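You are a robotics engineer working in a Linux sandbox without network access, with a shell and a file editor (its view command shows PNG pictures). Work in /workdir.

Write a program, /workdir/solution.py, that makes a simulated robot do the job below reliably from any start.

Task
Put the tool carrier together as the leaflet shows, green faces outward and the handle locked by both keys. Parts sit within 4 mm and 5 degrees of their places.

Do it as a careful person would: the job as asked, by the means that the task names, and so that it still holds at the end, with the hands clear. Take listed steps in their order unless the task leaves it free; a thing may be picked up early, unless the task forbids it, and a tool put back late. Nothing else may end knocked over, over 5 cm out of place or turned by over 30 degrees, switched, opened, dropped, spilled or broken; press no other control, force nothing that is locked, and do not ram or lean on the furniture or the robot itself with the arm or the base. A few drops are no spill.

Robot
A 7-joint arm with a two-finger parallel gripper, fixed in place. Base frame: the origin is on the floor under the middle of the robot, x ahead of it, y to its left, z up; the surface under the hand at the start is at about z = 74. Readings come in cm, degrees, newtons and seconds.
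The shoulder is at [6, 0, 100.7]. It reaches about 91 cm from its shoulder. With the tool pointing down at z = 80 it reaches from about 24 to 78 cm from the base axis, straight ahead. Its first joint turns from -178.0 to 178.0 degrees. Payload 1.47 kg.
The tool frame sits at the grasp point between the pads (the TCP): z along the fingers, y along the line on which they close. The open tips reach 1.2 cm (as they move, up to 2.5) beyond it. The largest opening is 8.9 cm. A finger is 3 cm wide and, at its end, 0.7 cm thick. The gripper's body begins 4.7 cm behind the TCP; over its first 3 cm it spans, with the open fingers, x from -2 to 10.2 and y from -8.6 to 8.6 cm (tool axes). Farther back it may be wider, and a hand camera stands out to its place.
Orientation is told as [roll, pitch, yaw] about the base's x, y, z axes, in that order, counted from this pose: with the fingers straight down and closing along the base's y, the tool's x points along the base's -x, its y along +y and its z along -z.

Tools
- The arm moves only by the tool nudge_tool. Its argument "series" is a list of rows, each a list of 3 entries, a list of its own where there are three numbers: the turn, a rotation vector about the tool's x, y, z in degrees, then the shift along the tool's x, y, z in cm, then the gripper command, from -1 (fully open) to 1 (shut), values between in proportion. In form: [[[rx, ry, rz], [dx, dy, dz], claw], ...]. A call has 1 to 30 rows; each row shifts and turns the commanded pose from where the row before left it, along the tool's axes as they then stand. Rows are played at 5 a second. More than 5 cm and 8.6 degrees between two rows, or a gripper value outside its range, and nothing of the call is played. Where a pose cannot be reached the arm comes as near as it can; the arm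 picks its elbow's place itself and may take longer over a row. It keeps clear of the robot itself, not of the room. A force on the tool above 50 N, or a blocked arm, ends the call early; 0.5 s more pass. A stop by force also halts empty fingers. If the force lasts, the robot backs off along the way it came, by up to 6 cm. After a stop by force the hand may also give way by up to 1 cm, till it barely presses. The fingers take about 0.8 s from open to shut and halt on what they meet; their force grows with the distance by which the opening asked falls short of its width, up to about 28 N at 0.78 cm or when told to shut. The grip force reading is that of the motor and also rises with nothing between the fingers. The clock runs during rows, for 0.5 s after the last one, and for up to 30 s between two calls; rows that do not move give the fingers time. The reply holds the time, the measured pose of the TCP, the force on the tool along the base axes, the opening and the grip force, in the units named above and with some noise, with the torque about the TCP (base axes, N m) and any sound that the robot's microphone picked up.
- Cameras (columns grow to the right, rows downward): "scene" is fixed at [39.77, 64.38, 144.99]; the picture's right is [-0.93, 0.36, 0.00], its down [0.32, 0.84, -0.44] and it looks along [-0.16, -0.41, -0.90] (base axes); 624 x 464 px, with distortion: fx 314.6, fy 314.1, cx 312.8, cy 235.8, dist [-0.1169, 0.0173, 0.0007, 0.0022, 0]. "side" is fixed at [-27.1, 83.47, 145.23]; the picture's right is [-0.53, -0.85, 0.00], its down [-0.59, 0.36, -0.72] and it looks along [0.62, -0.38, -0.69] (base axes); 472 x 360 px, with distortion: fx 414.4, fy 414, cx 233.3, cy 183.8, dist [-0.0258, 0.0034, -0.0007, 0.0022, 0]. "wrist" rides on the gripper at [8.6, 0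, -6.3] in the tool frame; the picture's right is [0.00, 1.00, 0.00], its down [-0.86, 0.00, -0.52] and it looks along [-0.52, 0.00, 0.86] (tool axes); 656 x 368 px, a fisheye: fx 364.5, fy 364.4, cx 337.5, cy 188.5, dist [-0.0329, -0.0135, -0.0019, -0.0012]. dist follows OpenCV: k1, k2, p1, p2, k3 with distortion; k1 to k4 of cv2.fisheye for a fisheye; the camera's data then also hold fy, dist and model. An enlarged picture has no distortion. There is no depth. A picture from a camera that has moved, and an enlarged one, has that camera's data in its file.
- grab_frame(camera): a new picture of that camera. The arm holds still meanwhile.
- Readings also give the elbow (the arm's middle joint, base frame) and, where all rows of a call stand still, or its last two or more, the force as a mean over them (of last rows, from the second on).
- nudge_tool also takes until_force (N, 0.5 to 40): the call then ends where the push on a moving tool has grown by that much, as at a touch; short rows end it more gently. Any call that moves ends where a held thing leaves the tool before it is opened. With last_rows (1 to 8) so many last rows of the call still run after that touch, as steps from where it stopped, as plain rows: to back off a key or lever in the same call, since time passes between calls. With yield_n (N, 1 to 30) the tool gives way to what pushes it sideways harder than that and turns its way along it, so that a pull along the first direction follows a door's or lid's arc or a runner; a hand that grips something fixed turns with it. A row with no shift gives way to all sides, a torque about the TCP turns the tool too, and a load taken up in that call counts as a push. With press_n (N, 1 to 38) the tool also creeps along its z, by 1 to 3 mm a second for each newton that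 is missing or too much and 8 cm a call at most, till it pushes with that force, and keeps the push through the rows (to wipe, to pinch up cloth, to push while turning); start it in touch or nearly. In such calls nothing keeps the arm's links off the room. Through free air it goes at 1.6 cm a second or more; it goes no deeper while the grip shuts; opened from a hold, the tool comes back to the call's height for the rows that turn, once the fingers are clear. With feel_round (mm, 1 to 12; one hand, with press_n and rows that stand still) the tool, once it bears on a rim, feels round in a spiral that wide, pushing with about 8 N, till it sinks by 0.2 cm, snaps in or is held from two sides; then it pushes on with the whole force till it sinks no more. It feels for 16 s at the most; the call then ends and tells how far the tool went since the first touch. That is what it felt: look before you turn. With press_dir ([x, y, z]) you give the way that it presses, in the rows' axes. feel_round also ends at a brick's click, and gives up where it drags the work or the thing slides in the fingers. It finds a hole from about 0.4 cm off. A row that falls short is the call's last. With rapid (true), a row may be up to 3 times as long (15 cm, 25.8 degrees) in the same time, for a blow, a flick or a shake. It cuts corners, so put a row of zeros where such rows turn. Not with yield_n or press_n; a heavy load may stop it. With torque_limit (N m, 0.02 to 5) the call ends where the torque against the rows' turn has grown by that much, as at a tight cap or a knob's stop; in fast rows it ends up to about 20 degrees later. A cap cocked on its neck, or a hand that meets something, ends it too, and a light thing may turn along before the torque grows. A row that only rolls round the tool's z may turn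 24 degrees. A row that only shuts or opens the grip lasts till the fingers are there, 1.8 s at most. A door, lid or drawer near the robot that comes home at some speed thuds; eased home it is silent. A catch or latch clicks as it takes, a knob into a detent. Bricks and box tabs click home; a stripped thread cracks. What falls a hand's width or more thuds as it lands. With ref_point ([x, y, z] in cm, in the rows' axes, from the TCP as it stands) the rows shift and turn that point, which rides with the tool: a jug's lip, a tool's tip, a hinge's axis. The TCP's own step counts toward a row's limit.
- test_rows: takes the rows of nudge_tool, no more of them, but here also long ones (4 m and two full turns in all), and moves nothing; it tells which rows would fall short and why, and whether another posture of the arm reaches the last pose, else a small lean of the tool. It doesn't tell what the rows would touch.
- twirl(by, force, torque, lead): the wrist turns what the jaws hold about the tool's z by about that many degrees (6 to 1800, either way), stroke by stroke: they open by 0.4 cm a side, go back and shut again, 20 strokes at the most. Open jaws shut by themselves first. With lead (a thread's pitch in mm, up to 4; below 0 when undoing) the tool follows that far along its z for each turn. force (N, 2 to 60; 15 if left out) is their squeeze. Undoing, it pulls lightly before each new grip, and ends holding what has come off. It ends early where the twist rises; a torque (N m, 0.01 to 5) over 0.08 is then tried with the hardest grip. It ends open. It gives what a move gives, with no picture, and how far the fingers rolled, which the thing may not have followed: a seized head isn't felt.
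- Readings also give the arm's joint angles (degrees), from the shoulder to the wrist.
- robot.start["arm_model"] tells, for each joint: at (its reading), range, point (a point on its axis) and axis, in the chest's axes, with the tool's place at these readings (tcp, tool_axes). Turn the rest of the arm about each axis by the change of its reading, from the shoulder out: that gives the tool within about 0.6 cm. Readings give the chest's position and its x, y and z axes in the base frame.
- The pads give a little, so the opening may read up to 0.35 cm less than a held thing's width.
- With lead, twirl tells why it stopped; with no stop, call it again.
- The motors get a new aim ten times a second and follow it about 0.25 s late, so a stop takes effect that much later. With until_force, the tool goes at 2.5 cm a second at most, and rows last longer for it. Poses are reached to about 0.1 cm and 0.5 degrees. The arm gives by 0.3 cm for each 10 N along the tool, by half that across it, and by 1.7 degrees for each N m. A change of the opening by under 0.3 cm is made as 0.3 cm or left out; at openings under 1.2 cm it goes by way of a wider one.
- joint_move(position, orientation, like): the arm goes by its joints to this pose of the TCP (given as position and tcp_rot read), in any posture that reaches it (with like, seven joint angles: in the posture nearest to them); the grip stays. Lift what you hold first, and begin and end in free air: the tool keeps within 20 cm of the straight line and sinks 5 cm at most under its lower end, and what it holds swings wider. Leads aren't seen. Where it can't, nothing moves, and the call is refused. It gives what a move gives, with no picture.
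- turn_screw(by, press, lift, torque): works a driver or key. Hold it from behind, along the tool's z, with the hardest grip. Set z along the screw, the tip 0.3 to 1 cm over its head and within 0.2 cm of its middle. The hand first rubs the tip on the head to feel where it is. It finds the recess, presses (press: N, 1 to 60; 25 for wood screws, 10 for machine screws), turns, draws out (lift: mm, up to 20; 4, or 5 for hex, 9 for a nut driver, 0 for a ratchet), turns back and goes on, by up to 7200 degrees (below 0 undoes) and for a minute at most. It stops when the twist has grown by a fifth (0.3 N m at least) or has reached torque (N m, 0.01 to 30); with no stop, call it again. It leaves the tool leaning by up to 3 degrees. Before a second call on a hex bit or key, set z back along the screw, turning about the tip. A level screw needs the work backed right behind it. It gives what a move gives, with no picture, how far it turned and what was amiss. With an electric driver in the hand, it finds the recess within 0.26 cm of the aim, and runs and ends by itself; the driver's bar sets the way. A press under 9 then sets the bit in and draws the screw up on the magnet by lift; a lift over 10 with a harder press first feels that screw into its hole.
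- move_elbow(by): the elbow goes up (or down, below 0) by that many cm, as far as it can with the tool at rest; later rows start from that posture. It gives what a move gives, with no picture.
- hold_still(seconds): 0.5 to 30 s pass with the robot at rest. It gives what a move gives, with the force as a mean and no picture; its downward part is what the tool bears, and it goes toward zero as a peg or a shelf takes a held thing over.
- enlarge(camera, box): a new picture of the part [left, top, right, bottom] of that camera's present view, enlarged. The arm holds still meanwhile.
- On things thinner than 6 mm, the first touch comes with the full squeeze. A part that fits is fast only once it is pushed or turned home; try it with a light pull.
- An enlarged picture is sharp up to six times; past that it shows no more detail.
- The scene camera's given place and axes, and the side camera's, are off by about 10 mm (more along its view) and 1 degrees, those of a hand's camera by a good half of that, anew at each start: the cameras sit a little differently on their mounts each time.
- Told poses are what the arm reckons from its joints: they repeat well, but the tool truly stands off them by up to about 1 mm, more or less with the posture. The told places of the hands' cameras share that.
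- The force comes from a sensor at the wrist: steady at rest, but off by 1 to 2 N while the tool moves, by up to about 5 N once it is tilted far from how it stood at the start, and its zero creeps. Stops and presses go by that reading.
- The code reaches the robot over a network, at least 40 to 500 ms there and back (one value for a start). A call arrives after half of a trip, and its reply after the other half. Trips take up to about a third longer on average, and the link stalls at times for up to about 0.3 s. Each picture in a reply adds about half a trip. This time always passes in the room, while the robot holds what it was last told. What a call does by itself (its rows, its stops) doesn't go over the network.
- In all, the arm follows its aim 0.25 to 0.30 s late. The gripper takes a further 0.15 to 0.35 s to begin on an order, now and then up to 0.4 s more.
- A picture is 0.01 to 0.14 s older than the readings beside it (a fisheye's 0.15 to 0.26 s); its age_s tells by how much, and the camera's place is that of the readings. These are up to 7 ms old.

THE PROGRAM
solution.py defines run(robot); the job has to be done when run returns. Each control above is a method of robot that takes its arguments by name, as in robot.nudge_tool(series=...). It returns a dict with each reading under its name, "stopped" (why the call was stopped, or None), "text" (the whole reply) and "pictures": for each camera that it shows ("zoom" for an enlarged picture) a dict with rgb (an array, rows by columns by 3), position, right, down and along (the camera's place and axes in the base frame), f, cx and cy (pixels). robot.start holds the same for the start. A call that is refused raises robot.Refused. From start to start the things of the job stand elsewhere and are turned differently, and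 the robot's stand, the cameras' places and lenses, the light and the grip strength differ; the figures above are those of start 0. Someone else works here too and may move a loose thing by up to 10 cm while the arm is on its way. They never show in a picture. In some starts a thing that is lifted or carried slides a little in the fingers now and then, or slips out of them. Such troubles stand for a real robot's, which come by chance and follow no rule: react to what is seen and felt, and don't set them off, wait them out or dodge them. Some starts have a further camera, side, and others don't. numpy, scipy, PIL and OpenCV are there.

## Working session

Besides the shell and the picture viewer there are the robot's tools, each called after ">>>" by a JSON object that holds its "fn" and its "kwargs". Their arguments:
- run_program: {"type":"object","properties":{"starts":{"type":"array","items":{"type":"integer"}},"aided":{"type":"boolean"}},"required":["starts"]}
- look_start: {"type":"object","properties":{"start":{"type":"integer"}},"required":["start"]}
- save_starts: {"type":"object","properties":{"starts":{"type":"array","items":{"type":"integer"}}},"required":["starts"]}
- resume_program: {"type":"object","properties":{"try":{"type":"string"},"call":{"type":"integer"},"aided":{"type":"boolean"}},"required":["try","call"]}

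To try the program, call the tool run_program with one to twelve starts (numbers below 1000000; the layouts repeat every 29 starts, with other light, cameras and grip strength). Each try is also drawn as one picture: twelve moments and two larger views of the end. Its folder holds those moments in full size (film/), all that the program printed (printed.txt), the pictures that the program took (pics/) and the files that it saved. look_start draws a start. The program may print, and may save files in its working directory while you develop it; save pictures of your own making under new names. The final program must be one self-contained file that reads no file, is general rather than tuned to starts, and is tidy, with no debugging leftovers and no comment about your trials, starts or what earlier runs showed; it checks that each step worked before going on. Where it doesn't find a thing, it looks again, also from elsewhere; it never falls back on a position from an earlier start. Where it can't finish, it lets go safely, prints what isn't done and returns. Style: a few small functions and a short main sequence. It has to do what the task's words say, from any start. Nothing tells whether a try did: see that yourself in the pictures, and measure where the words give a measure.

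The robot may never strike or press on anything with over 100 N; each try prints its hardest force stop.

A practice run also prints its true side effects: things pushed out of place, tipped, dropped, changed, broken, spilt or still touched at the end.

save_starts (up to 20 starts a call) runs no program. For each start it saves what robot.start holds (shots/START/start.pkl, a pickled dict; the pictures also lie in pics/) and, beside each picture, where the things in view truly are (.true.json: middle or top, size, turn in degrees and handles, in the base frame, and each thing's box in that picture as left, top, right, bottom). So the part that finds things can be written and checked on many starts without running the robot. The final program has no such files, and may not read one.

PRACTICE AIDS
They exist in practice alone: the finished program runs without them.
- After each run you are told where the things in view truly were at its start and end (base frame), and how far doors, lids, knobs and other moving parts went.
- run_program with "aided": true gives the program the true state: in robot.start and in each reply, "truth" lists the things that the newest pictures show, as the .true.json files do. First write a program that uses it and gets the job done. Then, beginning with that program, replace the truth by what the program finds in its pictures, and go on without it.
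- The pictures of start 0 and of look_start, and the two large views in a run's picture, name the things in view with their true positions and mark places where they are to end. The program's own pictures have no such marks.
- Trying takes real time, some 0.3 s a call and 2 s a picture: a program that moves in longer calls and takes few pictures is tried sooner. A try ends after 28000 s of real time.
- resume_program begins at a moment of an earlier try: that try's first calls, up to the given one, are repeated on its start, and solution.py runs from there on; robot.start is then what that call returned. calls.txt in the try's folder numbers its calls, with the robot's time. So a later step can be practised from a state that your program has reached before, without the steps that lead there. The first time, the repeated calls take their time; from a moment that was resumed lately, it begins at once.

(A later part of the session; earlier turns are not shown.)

```bash
cd /workdir/src; wc -l *; cat build.sh; cat 10_base.py 15_note.py 20_shapes.py
```

```text
   75 10_base.py
    8 15_note.py
  158 20_shapes.py
  106 30_arm.py
  392 40_see.py
  189 50_plan.py
  299 60_work.py
    6 NOTES.md
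    3 build.sh
   44 hooks_dev.py
   17 hooks_hand.py
   21 hooks_ramp.py
   17 hooks_survey.py
 1335 total
#!/bin/bash
# build.sh [resume-tuple] [until]
cd /workdir/src; (cat [0-9]*.py; echo "RESUME = ${1:-None}"; echo "UNTIL = ${2:-13}"; cat hooks_dev.py) > /workdir/solution.py; python3 -m py_compile /workdir/solution.py
"""Puts the wooden tool carrier together in the order of its leaflet.

Lengths are in cm, angles in degrees, and a pose is a 4 x 4 matrix in the base frame.
"""
from functools import lru_cache
from itertools import combinations, permutations, product

import cv2
import numpy as np
from scipy import fft, ndimage
from scipy.optimize import least_squares
from scipy.spatial import ConvexHull, cKDTree
from scipy.spatial.transform import Rotation

inv, norm = np.linalg.inv, np.linalg.norm

TABLE = 74.0
SHOULDER = np.array([6.0, 0.0, 100.7])
FULL_OPEN = 8.88
DOWN = np.diag([-1.0, 1.0, -1.0, 1.0])
CAMERA = np.array([[0, -0.8561, -0.5168, 8.635], [1, 0, 0, 0], [0, -0.5168, 0.8561, -6.32], [0, 0, 0, 1]])


class Trouble(Exception):
    """A step did not work."""


# ---------------------------------------------------------------- poses

def shift(x=0.0, y=0.0, z=0.0):
    T = np.eye(4)
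    T[:3, 3] = x, y, z
    return T


def turn(x=0.0, y=0.0, z=0.0):
    T = np.eye(4)
    T[:3, :3] = Rotation.from_rotvec([x, y, z], degrees=True).as_matrix()
    return T


def twist(v):
    return shift(*v[:3]) @ turn(*v[3:])


def untwist(T):
    return np.r_[T[:3, 3], Rotation.from_matrix(T[:3, :3]).as_rotvec(degrees=True)]


def apply(T, points):
    return points @ T[:3, :3].T + T[:3, 3]


def unit(v):
    return v / (norm(v, axis=-1, keepdims=True) + 1e-12)


def wrap(angle):
    return (angle + 180) % 360 - 180


def heading(v):
    return np.degrees(np.arctan2(v[1], v[0]))


def gap(A, B):
    """Distance and angle between two poses."""
    v = untwist(inv(A) @ B)
    return norm(v[:3]), norm(v[3:])


def around(bearing, radius, z):
    return shift(*SHOULDER[:2], z) @ turn(z=bearing) @ shift(radius)


LOG = []


def note(*a):
    LOG.append(" ".join(np.array2string(x, precision=2, suppress_small=True) if isinstance(x, np.ndarray) else
                        "%.2f" % x if isinstance(x, (float, np.floating)) else str(x) for x in a).replace("np.float64", ""))


# ---------------------------------------------------------------- shapes

WOOD, GREEN, RED, DARK = range(4)


def slab(profile, y0, y1):
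    """Corners of a convex (x, z) profile drawn out along y."""
    return np.array([(x, y, z) for x, z in profile for y in (y0, y1)], float)


def block(x0, x1, y0, y1, z0, z1):
    return slab(product((x0, x1), (z0, z1)), y0, y1)


def pair(corners):
    return [corners, corners * [-1, 1, 1]]


def even(half):
    return half + [(-x, z) for x, z in half]


class Solid:
    """A body of convex pieces, each with a colour."""

    def __init__(self, *groups):
        self.pieces = [p for _, pieces in groups for p in pieces]
        self.colours = [colour for colour, pieces in groups for _ in pieces]
        self.planes = [np.unique(ConvexHull(p).equations.round(6) + 0.0, axis=0) for p in self.pieces]
        self.corners = np.vstack(self.pieces)
        self.size = np.ptp(self.corners, axis=0)
        self.middle = (self.corners.min(0) + self.corners.max(0)) / 2
        self.firsts = np.cumsum([0] + [len(p) for p in self.planes[:-1]])
        self.all_planes = np.vstack(self.planes)

    def distances(self, points):
        """How far each point lies outside each piece."""
        return np.maximum.reduceat(points @ self.all_planes[:, :3].T + self.all_planes[:, 3], self.firsts, axis=1)

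    def hides(self, points, eye):
        """Which points the body hides from the eye."""
        height = points @ self.all_planes[:, :3].T + self.all_planes[:, 3] + 0.02
        slope = (eye - points) @ self.all_planes[:, :3].T + 1e-12
        enter = np.maximum.reduceat(np.where(slope < 0, -height / slope, 0), self.firsts, axis=1)
        leave = np.minimum.reduceat(np.where(slope > 0, -height / slope, 1), self.firsts, axis=1)
        return (np.maximum(enter, 0) < np.minimum(leave, 1)).any(1)


class Shape(Solid):
    """A solid with points along its edges (to see it by) and on its skin (to keep clear of it)."""

    def __init__(self, *groups, bevel=0.06):
        super().__init__(*groups)
        self.bevel = bevel
        self.edges = np.vstack([self.edge_points(k) for k in range(len(self.pieces))])
        skins = [self.skin_points(k) for k in range(len(self.pieces))]
        self.skin = np.vstack(skins)
        self.skin_colours = np.repeat(self.colours, [len(s) for s in skins])
        self.cloud = np.vstack([self.corners, self.edges[::3, 0], self.skin[:, 0]])

    def edge_points(self, k):
        """Rows of point, direction and the two face normals; seams within one colour are left out."""
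        corners, planes, rows = self.pieces[k], self.planes[k], []
        on = abs(corners @ planes[:, :3].T + planes[:, 3]) < 1e-3
        for i, j in combinations(range(len(planes)), 2):
            ends = corners[on[:, i] & on[:, j]]
            if len(ends) == 2 and norm(ends[1] - ends[0]) > 0.45:
                length, way = norm(ends[1] - ends[0]), unit(ends[1] - ends[0])
                for s in np.linspace(0.15, length - 0.15, int(2 + 3 * length ** 0.75)):
                    rows.append([ends[0] + s * way, way, planes[i, :3], planes[j, :3]])
        rows = np.array(rows)
        real = np.ones(len(rows), bool)
        for a, b in ((rows[:, 2], rows[:, 3]), (rows[:, 3], rows[:, 2])):
            beyond = rows[:, 0] + 0.04 * unit(b - a * (a * b).sum(1, keepdims=True)) - 0.02 * a
            real &= self.distances(beyond)[:, np.equal(self.colours, self.colours[k])].min(1) > 0
        return rows[real]

    def skin_points(self, k):
        """Rows of point and normal."""
        corners, rows = self.pieces[k], []
        spans = zip(corners.min(0), corners.max(0))
        grid = np.array(list(product(*[np.linspace(a + 0.2, b - 0.2, int(1.5 + b - a)) for a, b in spans])))
        for plane in self.planes[k]:
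            points = grid - (grid @ plane[:3] + plane[3])[:, None] * plane[:3]
            points = points[np.unique(np.round(points / 0.8), axis=0, return_index=True)[1]]
            bare = self.distances(points + 0.05 * plane[:3]).min(1) > 0
            rows += [[p, plane[:3]] for p in points[bare & (self.distances(points)[:, k] < 1e-3)]]
        return np.array(rows).reshape(-1, 2, 3)


def side_layer(y0, y1, middle):
    return (middle + pair(block(8.57, 10.03, y0, y1, 3.2, 6.4))
            + pair(slab([(10.03, 0), (11.4, 0), (11.4, 6), (11, 6.4), (10.03, 6.4)], y0, y1)))


# Every part stands on z = 0, is longest along x and is gripped across y.
END = Shape((WOOD, [block(-6.8, 6.8, -0.7, 0.7, 0, 3.2), block(-4.55, 4.55, 0.7, 2.1, 0, 1.2),
                    slab(even([(4.6, 3.2), (4.6, 6.4), (4.3, 7.85), (3.06, 11.65)]), -0.7, 0.7),
                    slab(even([(2.31, 13.95), (2.19, 14.3), (1.45, 15)]), -0.7, 0.7)]
             + pair(slab([(0.955, 11.65), (3.06, 11.65), (2.31, 13.95), (0.955, 13.95)], -0.7, 0.7))
             + pair(slab([(5.87, 3.2), (6.8, 3.2), (6.8, 6.2), (6.6, 6.4), (6.07, 6.4), (5.87, 6.2)], -0.7, 0.7))))
SLAT = Shape((WOOD, [block(-8.54, 8.54, -1.5, 1.5, 0, 1.4)]))
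SIDE = Shape((GREEN, side_layer(-0.6, 0.2, [block(-8.57, 8.57, -0.6, 0.2, 0, 6.4)])),
             (WOOD, side_layer(0.2, 0.6, [block(-2.97, 2.97, 0.2, 0.6, 0, 6.4)]
                               + pair(block(3.83, 8.57, 0.2, 0.6, 0, 6.4)))), bevel=0.04)
DIVIDER = Shape((WOOD, [block(-5, 5, -0.4, 0.4, 0, 3.2)] + pair(block(1.25, 5, -0.4, 0.4, 3.2, 3.8))), bevel=0.04)
HOLDER = Shape((RED, [block(-5, 5, -1.2, 1.2, 0.6, 1.6), block(-2.95, 2.95, -1.2, 1.2, 0, 0.6)]
                + pair(block(3.86, 5, -1.2, 1.2, 0, 0.6))), bevel=0.04)
BAR = Shape((RED, [block(-10.03, 10.03, -0.9, 0.9, 0, 2.2)]
             + pair(block(10.03, 10.91, 0.44, 0.9, 0, 2.2)) + pair(block(10.03, 10.91, -0.9, -0.44, 0, 2.2))
             + pair(np.vstack([block(10.91, 12, -0.9, 0.9, 0, 2.2), block(12, 12.8, -0.65, 0.65, 0.25, 1.95)[4:]]))),
            bevel=0.12)
KEY = Shape((DARK, [block(-1.2, 1.2, -0.4, 0.4, 3.2, 5.6), block(-0.4, 0.4, -0.4, 0.4, 0.6, 3.2)]), bevel=0.1)
STAND = Shape((WOOD, [block(-8.4, 8.4, -3.8, 3.8, 0, 1.9)]), bevel=0.04)
IN_STAND = [(shape, shift(x, y, 0.5)) for shape, x in ((DIVIDER, -2.4), (KEY, 6.4)) for y in (-2.4, 2.4)]
FULL_STAND = Shape((WOOD, STAND.pieces), *[(s.colours[0], [apply(T, p) for p in s.pieces]) for s, T in IN_STAND])
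LOPSIDED = END, SIDE, FULL_STAND
KIT = {"side": (SIDE, 2), "end": (END, 2), "stand": (FULL_STAND, 1), "slat": (SLAT, 3), "handle bar": (BAR, 1),
       "bit holder": (HOLDER, 1)}


def tip_depth(width):
    """How far the finger tips stand out beyond the TCP."""
    return np.sqrt(5.5 ** 2 - (width / 2 - 0.83) ** 2) - 2.97


@lru_cache(None)
def gripper(width):
    """The hand in the tool's axes: fingers, knuckles, body, wrist and camera."""
    y, z = width / 2, tip_depth(width)
    knuckle = y + 5.25 - 0.13 * width
    finger = [block(-1.55, 1.55, y, y + 0.7, z - 1.2, z), block(-1.55, 1.55, y, y + 1.5, z - 4.4, z - 1.05),
              np.vstack([block(-1.55, 1.55, y + 0.3, y + 1.7, z - 6, z - 4), block(-1.55, 1.55, y, y + 3.2, -6, z - 5.9)]),
              block(-0.65, 0.65, y + 2, knuckle, -7.5, z - 6.2 - 0.12 * width)]
    body = [np.vstack([block(-2.5, 2.5, -5.1, 5.1, -6, -4.7), block(-3.75, 3.75, -4.6, 4.6, -15, -14)]),
            block(-3.8, 3.8, -5.2, 5.2, -30, -15), block(-5.6, -3, -1.6, 1.6, -12, -8.3),
            slab([(7.2, -7.7), (8.5, -9.8), (10.75, -8.55), (9.5, -6.5)], -1.25, 1.25),
            slab([(3, -12.7), (3, -11.4), (8, -8.6), (8, -9.5)], -0.5, 0.5)]
    return Solid((DARK, finger + [p * [1, -1, 1] for p in finger] + body))


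class Part:
    def __init__(self, name, shape, pose):
        self.name, self.shape, self.pose = name, shape, pose

    def cloud(self):
        return apply(self.pose, self.shape.cloud)

    def middle(self):
        return apply(self.pose, self.shape.middle)

    def point(self, x=0.0, y=0.0, z=0.0):
        return apply(self.pose, np.array([x, y, z]))

    def at(self, pose):
        return Part(self.name, self.shape, pose)
```

```bash
cd /workdir/src; cat 30_arm.py 40_see.py
```

```text
# ---------------------------------------------------------------- the arm

def wrist_joint(tool):
    """Where the joint before the last lies: behind the hand and towards the shoulder."""
    axis = tool[:3, 2]
    behind = tool[:3, 3] - 24.7 * axis
    return behind + 7.6 * unit(np.cross(axis, np.cross(SHOULDER - behind, axis)))


def spare_reach(tool):
    """How much farther the arm could stretch, or fold, with the tool at this pose."""
    wrist = wrist_joint(tool) - SHOULDER
    return min(64.9 - norm(wrist), norm(wrist[:2]) - 16, norm(tool[:2, 3] - SHOULDER[:2]) - 21)


def polar(tool):
    """Bearing, radius, height, roll of the last joint and lean of a tool pose."""
    offset = tool[:3, 3] - SHOULDER
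    bearing = heading(offset)
    axis = (turn(z=-bearing) @ tool)[:3, 2]
    lean = unit(np.cross([0, 0, -1], axis)) * np.degrees(np.arccos(np.clip(-axis[2], -1, 1)))
    roll = heading((turn(*-lean) @ turn(z=-bearing) @ tool)[:3, 0])
    return np.array([bearing, norm(offset[:2]), tool[2, 3], roll, *lean[:2]])


def unpolar(v):
    return around(*v[:3]) @ turn(*v[4:]) @ turn(z=v[3] + 180) @ DOWN


def aimed(spot, roll, pitch, height):
    """The tool pose at which the camera looks at a spot from this far above it."""
    tool = turn(z=heading(spot - SHOULDER) + roll + 180) @ DOWN @ turn(y=pitch)
    camera = tool @ CAMERA
    return shift(*(spot - camera[:3, 3] + camera[:3, 2] * height / camera[2, 2])) @ tool


def line(start, goal, step=3.5):
    """Poses on the straight way to goal, a row apart."""
    distance, angle = gap(start, goal)
    n = max(1, int(np.ceil(max(distance / step, angle / min(8.0, 4 * step)))))
    v = untwist(inv(start) @ goal)
    return [start @ twist(v * k / n) for k in range(1, n + 1)]


def sweep(start, goal):
    """Poses on a straight way that turns the tool so that the last joint stays in its range."""
    a, b = polar(start), polar(goal)

    def between(t):
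        offset = start[:3, 3] * (1 - t) + goal[:3, 3] * t - SHOULDER
        return unpolar([heading(offset), max(norm(offset[:2]), min(a[1], b[1], 42)), *(a + (b - a) * t)[2:]])

    steps = np.array([gap(between(k / 8), between((k + 1) / 8)) for k in range(8)])
    n = max(1, int(np.ceil(8 * (steps / [4.0, 7.5]).max())))
    return [between(k / n) for k in range(1, n + 1)]


class Arm:
    """Plays poses as rows and keeps the latest readings."""

    def __init__(self, robot):
        self.robot = robot
        self.width = FULL_OPEN
        self.read(robot.start)

    def read(self, reply):
        lean = Rotation.from_euler("xyz", reply["tcp_rot"], degrees=True).as_rotvec(degrees=True)
        self.pose = shift(*reply["position"]) @ turn(*lean) @ DOWN
        self.opening = reply["opening"]
        self.force = np.array(reply["ft_force"])
        return reply["stopped"]

    def play(self, poses, width=None, rest=1, **guard):
        """Runs through the poses; gives the reason if the robot stopped early."""
        self.width = self.width if width is None else width
        claw = float(np.clip(1 - 2 * self.width / FULL_OPEN, -1, 1))
        poses = [self.pose] + list(poses)
        steps = [untwist(inv(a) @ b) for a, b in zip(poses, poses[1:])] + [np.zeros(6)] * rest
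        rows = [[v[3:].tolist(), v[:3].tolist(), claw] for v in steps]
        for k in range(0, len(rows), 30):
            stopped = self.read(self.robot.nudge_tool(series=rows[k:k + 30], **guard))
            if stopped:
                return stopped

    def go(self, goal, step=3.5, **options):
        return self.play(line(self.pose, goal, step), **options)

    def jaws(self, width):
        self.play([], width)

    def servo(self, goal, step=3.5, **guard):
        """Goes to the goal and takes out what is left of the arm's lag."""
        for _ in range(5):
            stopped = self.go(goal, step, **guard)
            distance, angle = gap(self.pose, goal)
            if stopped or distance < 0.025 and angle < 0.1:
                break
        note("   servo", _, untwist(inv(goal) @ self.pose), stopped or "")
        return stopped

    def picture(self, width):
        """The middle of the wrist camera's view, this many pixels wide and free of distortion."""
        box = [337 - width // 2, 0, 337 + width // 2, 368]
        return self.robot.enlarge(camera="wrist", box=box)["pictures"]["zoom"]


# ---------------------------------------------------------------- seeing

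ON_TABLE = np.array([1, 1, 0.02, 0.05, 0.05, 5.0])
HALF_VIEW = 29.0
CELL = 0.4
GRID = np.stack(np.meshgrid(np.arange(288) * CELL - 20, np.arange(400) * CELL - 60, indexing="ij"), -1)


def ramp(x, low, high):
    return np.clip((x - low) / (high - low), 0, 1)


def sample(image, pixels):
    """The image's values at the pixels; 0 outside of it."""
    flat = pixels.reshape(-1, 2).astype(np.float32)
    grid = np.resize(flat, (len(flat) // 1024 + 1, 1024, 2))
    values = cv2.remap(image, grid, None, cv2.INTER_LINEAR).reshape(-1, *image.shape[2:])
    return values[:len(flat)].reshape(*pixels.shape[:-1], *image.shape[2:])


class View:
    """A wrist picture with the camera's pose."""

    def __init__(self, picture, opening, mount):
        self.rgb, self.focus = picture["rgb"], picture["f"]
        self.centre = np.array([picture["cx"], picture["cy"]])
        axes = Rotation.from_matrix(np.stack([picture[k] for k in ("right", "down", "along")], 1))
        self.told = shift(*picture["position"]) @ turn(*axes.as_rotvec(degrees=True))
        self.tool = self.told @ inv(CAMERA)
        self.opening = opening
        rays = (np.indices(self.rgb.shape[:2])[::-1].transpose(1, 2, 0) - self.centre) / self.focus
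        self.framed = abs(unit(rays)[..., 1] * np.arctan(norm(rays, axis=2))) < np.radians(HALF_VIEW)
        self.smooth = cv2.GaussianBlur(np.sqrt(self.rgb.astype(np.float32)), (0, 0), 0.7)
        self.set_mount(mount)
        self.colours = self.colour_maps()

    def set_mount(self, mount):
        self.pose = self.told @ mount
        self.clear = self.framed.astype(np.float32)
        self.blank(gripper(round(self.opening, 1)).pieces[:8], self.tool, 0.1)

    def blank(self, pieces, pose, margin):
        """Leaves out what these convex pieces cover."""
        for piece in pieces:
            grown = piece + margin * np.sign(piece - piece.mean(0))
            outline = np.clip(self.pixels(apply(pose, grown)), -5000, 5000).astype(np.int32)
            cv2.fillConvexPoly(self.clear, cv2.convexHull(outline), 0)

    def pixels(self, points):
        seen = apply(inv(self.pose), points)
        return seen[..., :2] / np.maximum(seen[..., 2:], 0.1) * self.focus + self.centre

    def colour_maps(self):
        """How much each pixel looks like wood, green paint, red wood, dark wood, or any colour but grey."""
        r, g, b = np.log(self.smooth.transpose(2, 0, 1) ** 2 + 4)
        red, yellow = r - g, g - b
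        grey = (np.hypot(red, yellow) < 0.25) & (self.clear > 0)
        if grey.mean() > 0.05:
            red, yellow = red - np.median(red[grey]), yellow - np.median(yellow[grey])
        tint = ramp(np.hypot(red, yellow), 0.15, 0.33)
        hue = np.degrees(np.arctan2(yellow, red))
        wood = ramp(hue, 42, 52) * ramp(hue, 115, 100)
        green = ramp(hue % 360, 100, 115) * ramp(hue % 360, 230, 200)
        return np.dstack([wood, green, ramp(hue, 58, 48) * ramp(hue, 10, 25), ramp(hue, 58, 48) * ramp(hue, -40, -20),
                          np.ones_like(hue)]) * tint[..., None]

    def unhidden(self, points, parts):
        """Which points lie in the picture, behind neither a finger nor a part."""
        pixels = self.pixels(points)
        shown = (sample(self.clear, pixels) > 0.99) & (abs(pixels - 327.5).max(1) < 322)
        for part in parts:
            outline = self.pixels(apply(part.pose, part.shape.corners))
            near = shown & (pixels > outline.min(0)).all(1) & (pixels < outline.max(0)).all(1)
            if near.any():
                back = inv(part.pose)
                shown[near] = ~part.shape.hides(apply(back, points[near]), apply(back, self.pose[:3, 3]))
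        return shown


class Trace:
    """The edges that a part should show in a view, and the contrast found across them."""

    def __init__(self, part, view, others, reach):
        rows = part.shape.edges
        sight = unit(apply(inv(part.pose), view.pose[:3, 3]) - rows[:, 0])
        facing = np.einsum("nkj,nj->nk", rows[:, 2:], sight)
        rim = facing.prod(1) < 0
        sharp = abs((rows[:, 2] * rows[:, 3]).sum(1)) < 0.5
        keep = (facing.max(1) > 0) & (rim | sharp) & (norm(np.cross(rows[:, 1], sight), axis=1) > 0.25)
        keep[keep] = view.unhidden(apply(part.pose, rows[keep, 0]), [part] + [p for p in others if p is not part])
        rows, sight, self.rim, sharp = rows[keep], sight[keep], rim[keep], sharp[keep]
        self.count = len(rows)
        if not self.count:
            return
        out = unit(np.cross(rows[:, 1], sight))
        out *= np.sign((out * (rows[:, 2] + rows[:, 3])).sum(1, keepdims=True) + 1e-9)
        cut = abs(np.einsum("nkj,nj->nk", rows[:, 2:], out)).min(1) * part.shape.bevel * self.rim * sharp
        points = rows[:, 0] - cut[:, None] * out
        self.pixels = view.pixels(apply(part.pose, points))
        way = unit(view.pixels(apply(part.pose, points + 0.01 * rows[:, 1])) - self.pixels)
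        across = way[:, ::-1] * [1, -1]
        self.part, self.view, self.points = part, view, apply(part.pose, points)
        seen = apply(inv(view.pose), self.points)
        self.scale = view.focus / seen[:, 2]
        pull = np.c_[across, -(across * seen[:, :2]).sum(1) / seen[:, 2]] * self.scale[:, None]
        self.pull = pull @ view.pose[:3, :3].T
        self.reach = np.maximum(reach * self.scale, 2.5)
        self.offsets = np.arange(-np.ceil(self.reach.max()) - 2, np.ceil(self.reach.max()) + 2.1)
        strip = self.pixels[:, None] + across[:, None] * self.offsets[:, None]
        slope = np.gradient(sum(sample(view.smooth, strip + k * way[:, None]) for k in (-2, 0, 2)) / 3, axis=1)
        self.contrast = norm(slope - 0.55 * slope.mean(2, keepdims=True), axis=2)
        self.contrast *= abs(strip - 327.5).max(2) < 324

    def slopes(self, frame):
        """How many pixels each edge point moves as the part shifts and turns in this frame."""
        pull = self.pull @ frame[:3, :3]
        return np.c_[pull, np.radians(np.cross(apply(inv(frame), self.points), pull))]

    def support(self, frame, moves):
        """For each small move of the part, how much contrast its edges would lie on."""
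        wide = ndimage.maximum_filter1d(self.contrast, 1 + 2 * int(np.median(self.reach) / 12 + 0.5), axis=1)
        index = np.clip(np.rint(self.slopes(frame) @ moves.T - self.offsets[0]), 0, len(self.offsets) - 1).astype(int)
        return (0.5 + 0.5 * self.rim) @ np.take_along_axis(ramp(wide, 0.05, 0.4), index, 1)

    def nearest(self):
        """Distance in pixels to the likeliest edge in the picture, and its weight."""
        before, here, after = self.contrast[:, :-2], self.contrast[:, 1:-1], self.contrast[:, 2:]
        far = abs(self.offsets[1:-1]) / self.reach[:, None]
        score = np.minimum(here, 0.8) * np.exp(-1.4 * far ** 2) * ((here >= before) & (here > after) & (far <= 1))
        best = np.arange(self.count), score.argmax(1)
        bend = np.minimum(before[best] - 2 * here[best] + after[best], -1e-6)
        offset = self.offsets[1:-1][best[1]] + np.clip(0.5 * (before[best] - after[best]) / bend, -0.5, 0.5)
        return offset, ramp(here[best], 0.06, 0.3) * (score[best] > 0) * (0.4 + 0.6 * self.rim)


def traces(part, views, others, reach):
    return [t for t in (Trace(part, view, others, reach) for view in views) if t.count > 5]


def displace(parts, frame, move):
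    for part in parts:
        part.pose = frame @ twist(move) @ inv(frame) @ part.pose


def snap(parts, frame, spans, views, others):
    """Moves parts together to the best of a grid of poses; spans gives the range of each freedom of the frame."""
    moves = np.array(list(product(*[np.linspace(-s, s, 17) if s else [0] for s in spans])))
    reach = max(spans[:3]) + np.radians(max(spans[3:])) * parts[0].shape.size.max() / 2
    support = sum(t.support(frame, moves) for part in parts for t in traces(part, views, others, reach))
    displace(parts, frame, moves[np.argmax(support - 1e-6 * norm(moves, axis=1))])


def weights(trace, offset, weight):
    noise = 0.4 + 0.025 * trace.scale
    return weight / (1 + (offset / np.maximum(trace.reach / 4, noise)) ** 2) / noise ** 2 / 10


def settle(groups, views, others, reaches=(0.3, 0.18, 0.12)):
    """Fits poses to the edges nearby. A group holds parts that move as one, a frame, and the slack in that frame."""
    slack = np.concatenate([group[2] for group in groups])
    moved = np.zeros(len(slack))
    for reach in reaches:
        found = [(np.hstack([t.slopes(frame) * (part in parts) for parts, frame, _ in groups]), t, *t.nearest())
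                 for part in {p for group in groups for p in group[0]} for t in traces(part, views, others, reach)]
        move = np.zeros(len(slack))
        for _ in range(4):
            stiffness, force = np.diag(slack ** -2.0), -moved / slack ** 2
            for slopes, trace, offset, weight in found:
                weighted = slopes.T * weights(trace, offset - slopes @ move, weight)
                stiffness, force = stiffness + weighted @ slopes, force + weighted @ offset
            move = np.linalg.solve(stiffness, force)
        moved += move
        for (parts, frame, _), v in zip(groups, move.reshape(-1, 6)):
            displace(parts, frame, v)


def likeness(part, views, others):
    """From 0 to 1: how well the pictures show the part's edges and colours at its pose."""
    hits, total, hues = 0.0, 30.0, [0.0]
    for view in views:
        for trace in traces(part, [view], others, 0.2):
            offset, weight = trace.nearest()
            hits += weight[abs(offset) < 0.8 + 0.05 * trace.scale].sum()
            total += (0.4 + 0.6 * trace.rim).sum()
            points = apply(part.pose, part.shape.skin[:, 0])
            shown = view.unhidden(points, [part] + [p for p in others if p is not part])
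            colours = sample(view.colours, view.pixels(points[shown]))
            hues += list(colours[np.arange(shown.sum()), part.shape.skin_colours[shown]])
    return hits / total * min(1.0, 1.5 * np.mean(hues))


@lru_cache(24)
def top_map(views, height):
    """Seen from above at this height: where all views show which colour, their lines, and how many see it."""
    points = np.dstack([GRID, np.full(GRID.shape[:2], TABLE + height)]).astype(np.float32)
    colours, lines, count = np.zeros((*GRID.shape[:2], 5), np.float32), 0, 0
    least = np.full((2, *GRID.shape[:2]), 2, np.float32)
    for view in views:
        pixels = view.pixels(points)
        shown = sample(view.clear, pixels) > 0.99
        here = sample(view.colours, pixels) * shown[..., None]
        along_x, along_y = np.gradient(sample(view.smooth, pixels), axis=(0, 1))
        doubled = -((along_x + 1j * along_y) ** 2).sum(2)
        lines = lines + shown * doubled / (abs(doubled) + 0.5)
        colours, count = colours + here, count + shown
        tint = np.where(shown, here[..., 4], 2)
        least = np.minimum(least, [tint, np.maximum(least[0], tint)])
    filled = np.where(count > 2, 0.6 * least[0] + 0.4 * least[1], np.where(count > 0, least[0], 0.5))
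    return filled[..., None] * colours / np.maximum(colours[..., 4:], 0.5), lines / np.maximum(count, 2), count


def stencils(shape, rest, views):
    """Pairs of a map from above and of weighted points that should lie on it where the shape is."""
    steps = np.arange(-36, 37) * CELL
    for height in (0.7, 5.5, 10.5):
        points = np.stack(np.meshgrid(steps, steps, [height], indexing="ij"), -1).reshape(-1, 3)
        cut = shape.distances(apply(inv(rest), points)).min(1) < 0
        if cut.sum() > 20:
            ring = abs(ndimage.distance_transform_edt(~cut.reshape(len(steps), -1)).ravel() * CELL - 1.1) < 0.5
            colours = top_map(views, height)[0]
            tinted = np.minimum(colours[..., sorted(set(shape.colours))].sum(2), colours[..., 4])
            yield tinted, points, 0.2 * (cut / cut.sum() - ring / ring.sum())
    points, ways = apply(rest, shape.edges[:, 0]), shape.edges[:, 1] @ rest[:3, :3].T
    heights = points[:, 2].round(1)
    weights = (abs(ways[:, 2]) < 0.1) * np.where(heights > 0.1, 1, 0.5)
    for height in sorted(set(heights), key=lambda h: -weights[heights == h].sum())[:4]:
        yield (top_map(views, height)[1], points,
               weights * (heights == height) / weights.sum() * (ways[:, 0] - 1j * ways[:, 1]) ** 2)


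def likely_poses(shape, rest, views, allowed):
    """The poses on the table at which the shape matches the maps from above, the best first."""
    yaws = np.arange(0, 360 if shape in LOPSIDED else 180, 3)
    size = GRID.shape[:2]
    sheets = [(fft.fft2(image.astype(np.complex64)), points[weights != 0], weights[weights != 0])
              for image, points, weights in stencils(shape, rest, views)]
    scores = []
    for yaw in yaws:
        total = 0
        for spectrum, points, weights in sheets:
            kernel = np.zeros(size, np.complex64)
            phase = np.exp(-2j * np.radians(yaw)) if np.iscomplexobj(weights) else 1
            np.add.at(kernel, tuple(np.rint(-apply(turn(z=yaw), points)[:, :2] / CELL).astype(int).T), weights * phase)
            total = total + spectrum * fft.fft2(kernel)
        scores.append(fft.ifft2(total).real * allowed)
    scores = np.array(scores)
    peaks = np.argwhere((scores == ndimage.maximum_filter(scores, 5, mode="wrap")) & (scores > 0.4 * scores.max()))
    peaks = sorted(peaks, key=lambda p: -scores[tuple(p)])[:200]
    return [shift(*GRID[i, j], TABLE) @ turn(z=yaws[k]) @ rest for k, i, j in peaks]


def facing_views(part, views, count=5):
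    """The views that show most of the part, nearest their middle."""
    points = part.cloud()[::10]
    return sorted(views, key=lambda v: norm(v.pixels(part.middle()) - v.centre) / v.focus
                  - 2 * v.unhidden(points, []).mean())[:count]


def detect(name, shape, count, views, known, allowed, rest=np.eye(4)):
    """Up to count parts of this shape that the views show, apart from the known ones."""
    rated, sure = [], []
    for pose in likely_poses(shape, rest, views, allowed):
        part = Part(name, shape, pose)
        if len(sure) == count or len(rated) > 10 * count or any(overlap(part, other, 0.15) for other in known + sure):
            continue
        near = facing_views(part, views)
        snap([part], pose @ inv(rest), [0.8, 0.8, 0, 0, 0, 50 / shape.size[0]], near, known + sure)
        settle([([part], pose @ inv(rest), ON_TABLE)], near, known + sure)
        rated.append((likeness(part, near, known + sure), part))
        if rated[-1][0] > 0.72 and not any(overlap(part, other) for other in known + sure):
            sure.append(part)
    found = []
    for score, part in sorted(rated, key=lambda r: -r[0]):
        if score > 0.55 and len(found) < count and not any(overlap(part, other) for other in known + found):
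            found.append(part)
    note("detect", name, [round(r[0], 2) for r in rated])
    return found


def overlap(a, b, share=0.03):
    inside = b.shape.distances(apply(inv(b.pose), a.cloud())).min(1) < -0.05
    return inside.mean() > share or norm(a.middle() - b.middle()) < 1.5


def matched_rays(views):
    """Pairs of views, and of directions in their cameras, that show the same spot."""
    sift, spots, pairs = cv2.SIFT_create(1500, contrastThreshold=0.02), [], []
    for view in views:
        mask = cv2.erode(view.clear.astype(np.uint8), np.ones((41, 41), np.uint8))
        points, marks = sift.detectAndCompute(cv2.cvtColor(view.rgb, cv2.COLOR_RGB2GRAY), mask)
        pixels = np.reshape([p.pt for p in points], (-1, 2)) - 0.25
        spots.append((unit(np.c_[(pixels - view.centre) / view.focus, np.ones(len(pixels))]), marks))
    for (i, (a, marks_a)), (j, (b, marks_b)) in combinations(enumerate(spots), 2):
        if len(a) > 2 and len(b) > 2 and 5 < norm(views[i].pose[:3, 3] - views[j].pose[:3, 3]) < 55:
            pairs += [(i, j, a[m.queryIdx], b[m.trainIdx]) for m, second in cv2.BFMatcher().knnMatch(marks_a, marks_b, 2)
                      if m.distance < 0.7 * second.distance]
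    return [np.array(column) for column in zip(*pairs)]


def triangulate(views, mount, i, j, a, b):
    """The spots where matched rays meet, and by what angle they miss each other."""
    poses = np.array([view.told @ mount for view in views])
    a, b = np.einsum("nij,nj->ni", poses[i, :3, :3], a), np.einsum("nij,nj->ni", poses[j, :3, :3], b)
    base, normal = poses[j, :3, 3] - poses[i, :3, 3], np.cross(a, b)
    depth = (np.cross(base, b) * normal).sum(1) / (normal ** 2).sum(1)
    miss = (base * normal).sum(1) / np.hypot(norm(np.cross(base, a), axis=1), norm(np.cross(base, b), axis=1))
    return poses[i, :3, 3] + depth[:, None] * a, np.degrees(miss)


def mount_from_spots(views):
    """How the camera sits on the hand, from spots seen twice; also those spots."""
    rays, mount = matched_rays(views), np.zeros(6)
    for scale in (1.0, 0.3, 0.08):
        def misses(v):
            return np.r_[triangulate(views, twist(v), *rays)[1], 0.05 * v]
        mount = least_squares(misses, mount, loss="cauchy", f_scale=scale).x
    spots, miss = triangulate(views, twist(mount), *rays)
    return twist(mount), spots[abs(miss) < 0.12]


def mount_from_edges(views, parts, mount):
    """Refines the camera's seat together with the poses of the parts on the table."""
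    for reach in (0.3, 0.2, 0.15, 0.12):
        size = 6 + 6 * len(parts)
        stiffness, force = np.diag(np.r_[[4.0] * 6, np.tile(ON_TABLE ** -2.0 * [1, 1, 100, 100, 100, 1], len(parts))]), np.zeros(size)
        for k, part in enumerate(parts):
            index = np.r_[:6, 6 + 6 * k:12 + 6 * k]
            for trace in traces(part, views, parts, reach):
                offset, weight = trace.nearest()
                slopes = np.c_[-trace.slopes(trace.view.pose), trace.slopes(part.pose)]
                weighted = slopes.T * weights(trace, offset, weight)
                stiffness[np.ix_(index, index)] += weighted @ slopes
                force[index] += weighted @ offset
        moves = np.linalg.solve(stiffness, force).reshape(-1, 6)
        mount = mount @ twist(moves[0])
        for view in views:
            view.set_mount(mount)
        for part, move in zip(parts, moves[1:]):
            part.pose = part.pose @ twist(move)
    return mount


def surroundings(views, parts, spots):
    """Points on the things that are not of the kit, and how far each cell lies inside the bare table."""
    seen, tinted = 0, 0
    for view in views:
        for part in parts:
            view.blank(part.shape.pieces, part.pose, 0.4)
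        pixels = view.pixels(np.dstack([GRID, np.full(GRID.shape[:2], TABLE)]))
        shown = sample(view.clear, pixels) > 0.99
        seen, tinted = seen + shown, tinted + shown * sample(view.colours[..., 4], pixels)
    top_map.cache_clear()
    colours, _, count = top_map(views, 1.4)
    low = ndimage.binary_opening((colours[..., 4] > 0.6) & (count > 1), np.ones((2, 2)))
    low = GRID[low & ~ndimage.binary_erosion(low, iterations=2) & (norm(GRID - SHOULDER[:2], axis=2) < 85)]
    low = thinned(np.c_[low, np.full(len(low), TABLE + 2.0)], 0.8)
    spots = thinned(spots[(spots[:, 2] > TABLE + 3) & (spots[:, 2] < TABLE + 32)], 0.7)
    spots = spots[cKDTree(clouds(parts)).query(spots)[0] > 2]
    spots = spots[cKDTree(spots).query(spots, 3)[0][:, 2] < 6]
    spread = np.array([(x, y, z) for x, y in ((2, 0), (-2, 0), (0, 2), (0, -2)) for z in range(2, -30, -2)])
    tall = (spots[:, None] + spread).reshape(-1, 3)
    tall = thinned(tall[tall[:, 2] > TABLE], 2.0)
    bare = (tinted < 0.4 * seen) & (distance_map(tall) > 4) | (distance_map(clouds(parts)) < 1.5)
    bare = ndimage.binary_closing(bare, np.ones((3, 3)))
    return np.vstack([low, tall]), ndimage.distance_transform_edt(bare & (norm(GRID - SHOULDER[:2], axis=2) > 24)) * CELL


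def thinned(points, spacing):
    return points[np.unique(np.floor(points / spacing), axis=0, return_index=True)[1]]


def survey(views):
    """The camera's seat, the kit's parts, the other things and the bare table, from views all over it."""
    mount, spots = mount_from_spots(views)
    for view in views:
        view.set_mount(mount)
    radius, parts = norm(GRID - SHOULDER[:2], axis=2), []
    allowed = (top_map(views, 0.7)[2] > 1) & (radius > 24) & (radius < 88)
    for name, (shape, count) in KIT.items():
        parts += detect(name, shape, count, views, parts, allowed)
    mount = mount_from_edges(views, parts, mount)
    return (mount, parts, *surroundings(views, parts, spots))


def unpacked(parts):
    """The parts, with the stand and what it holds told apart."""
    names = {DIVIDER: "divider", KEY: "key", STAND: "stand"}
    return [p for p in parts if p.shape is not FULL_STAND] + [
        Part(names[shape], shape, p.pose @ seat) for p in parts if p.shape is FULL_STAND
        for shape, seat in IN_STAND + [(STAND, np.eye(4))]]
```

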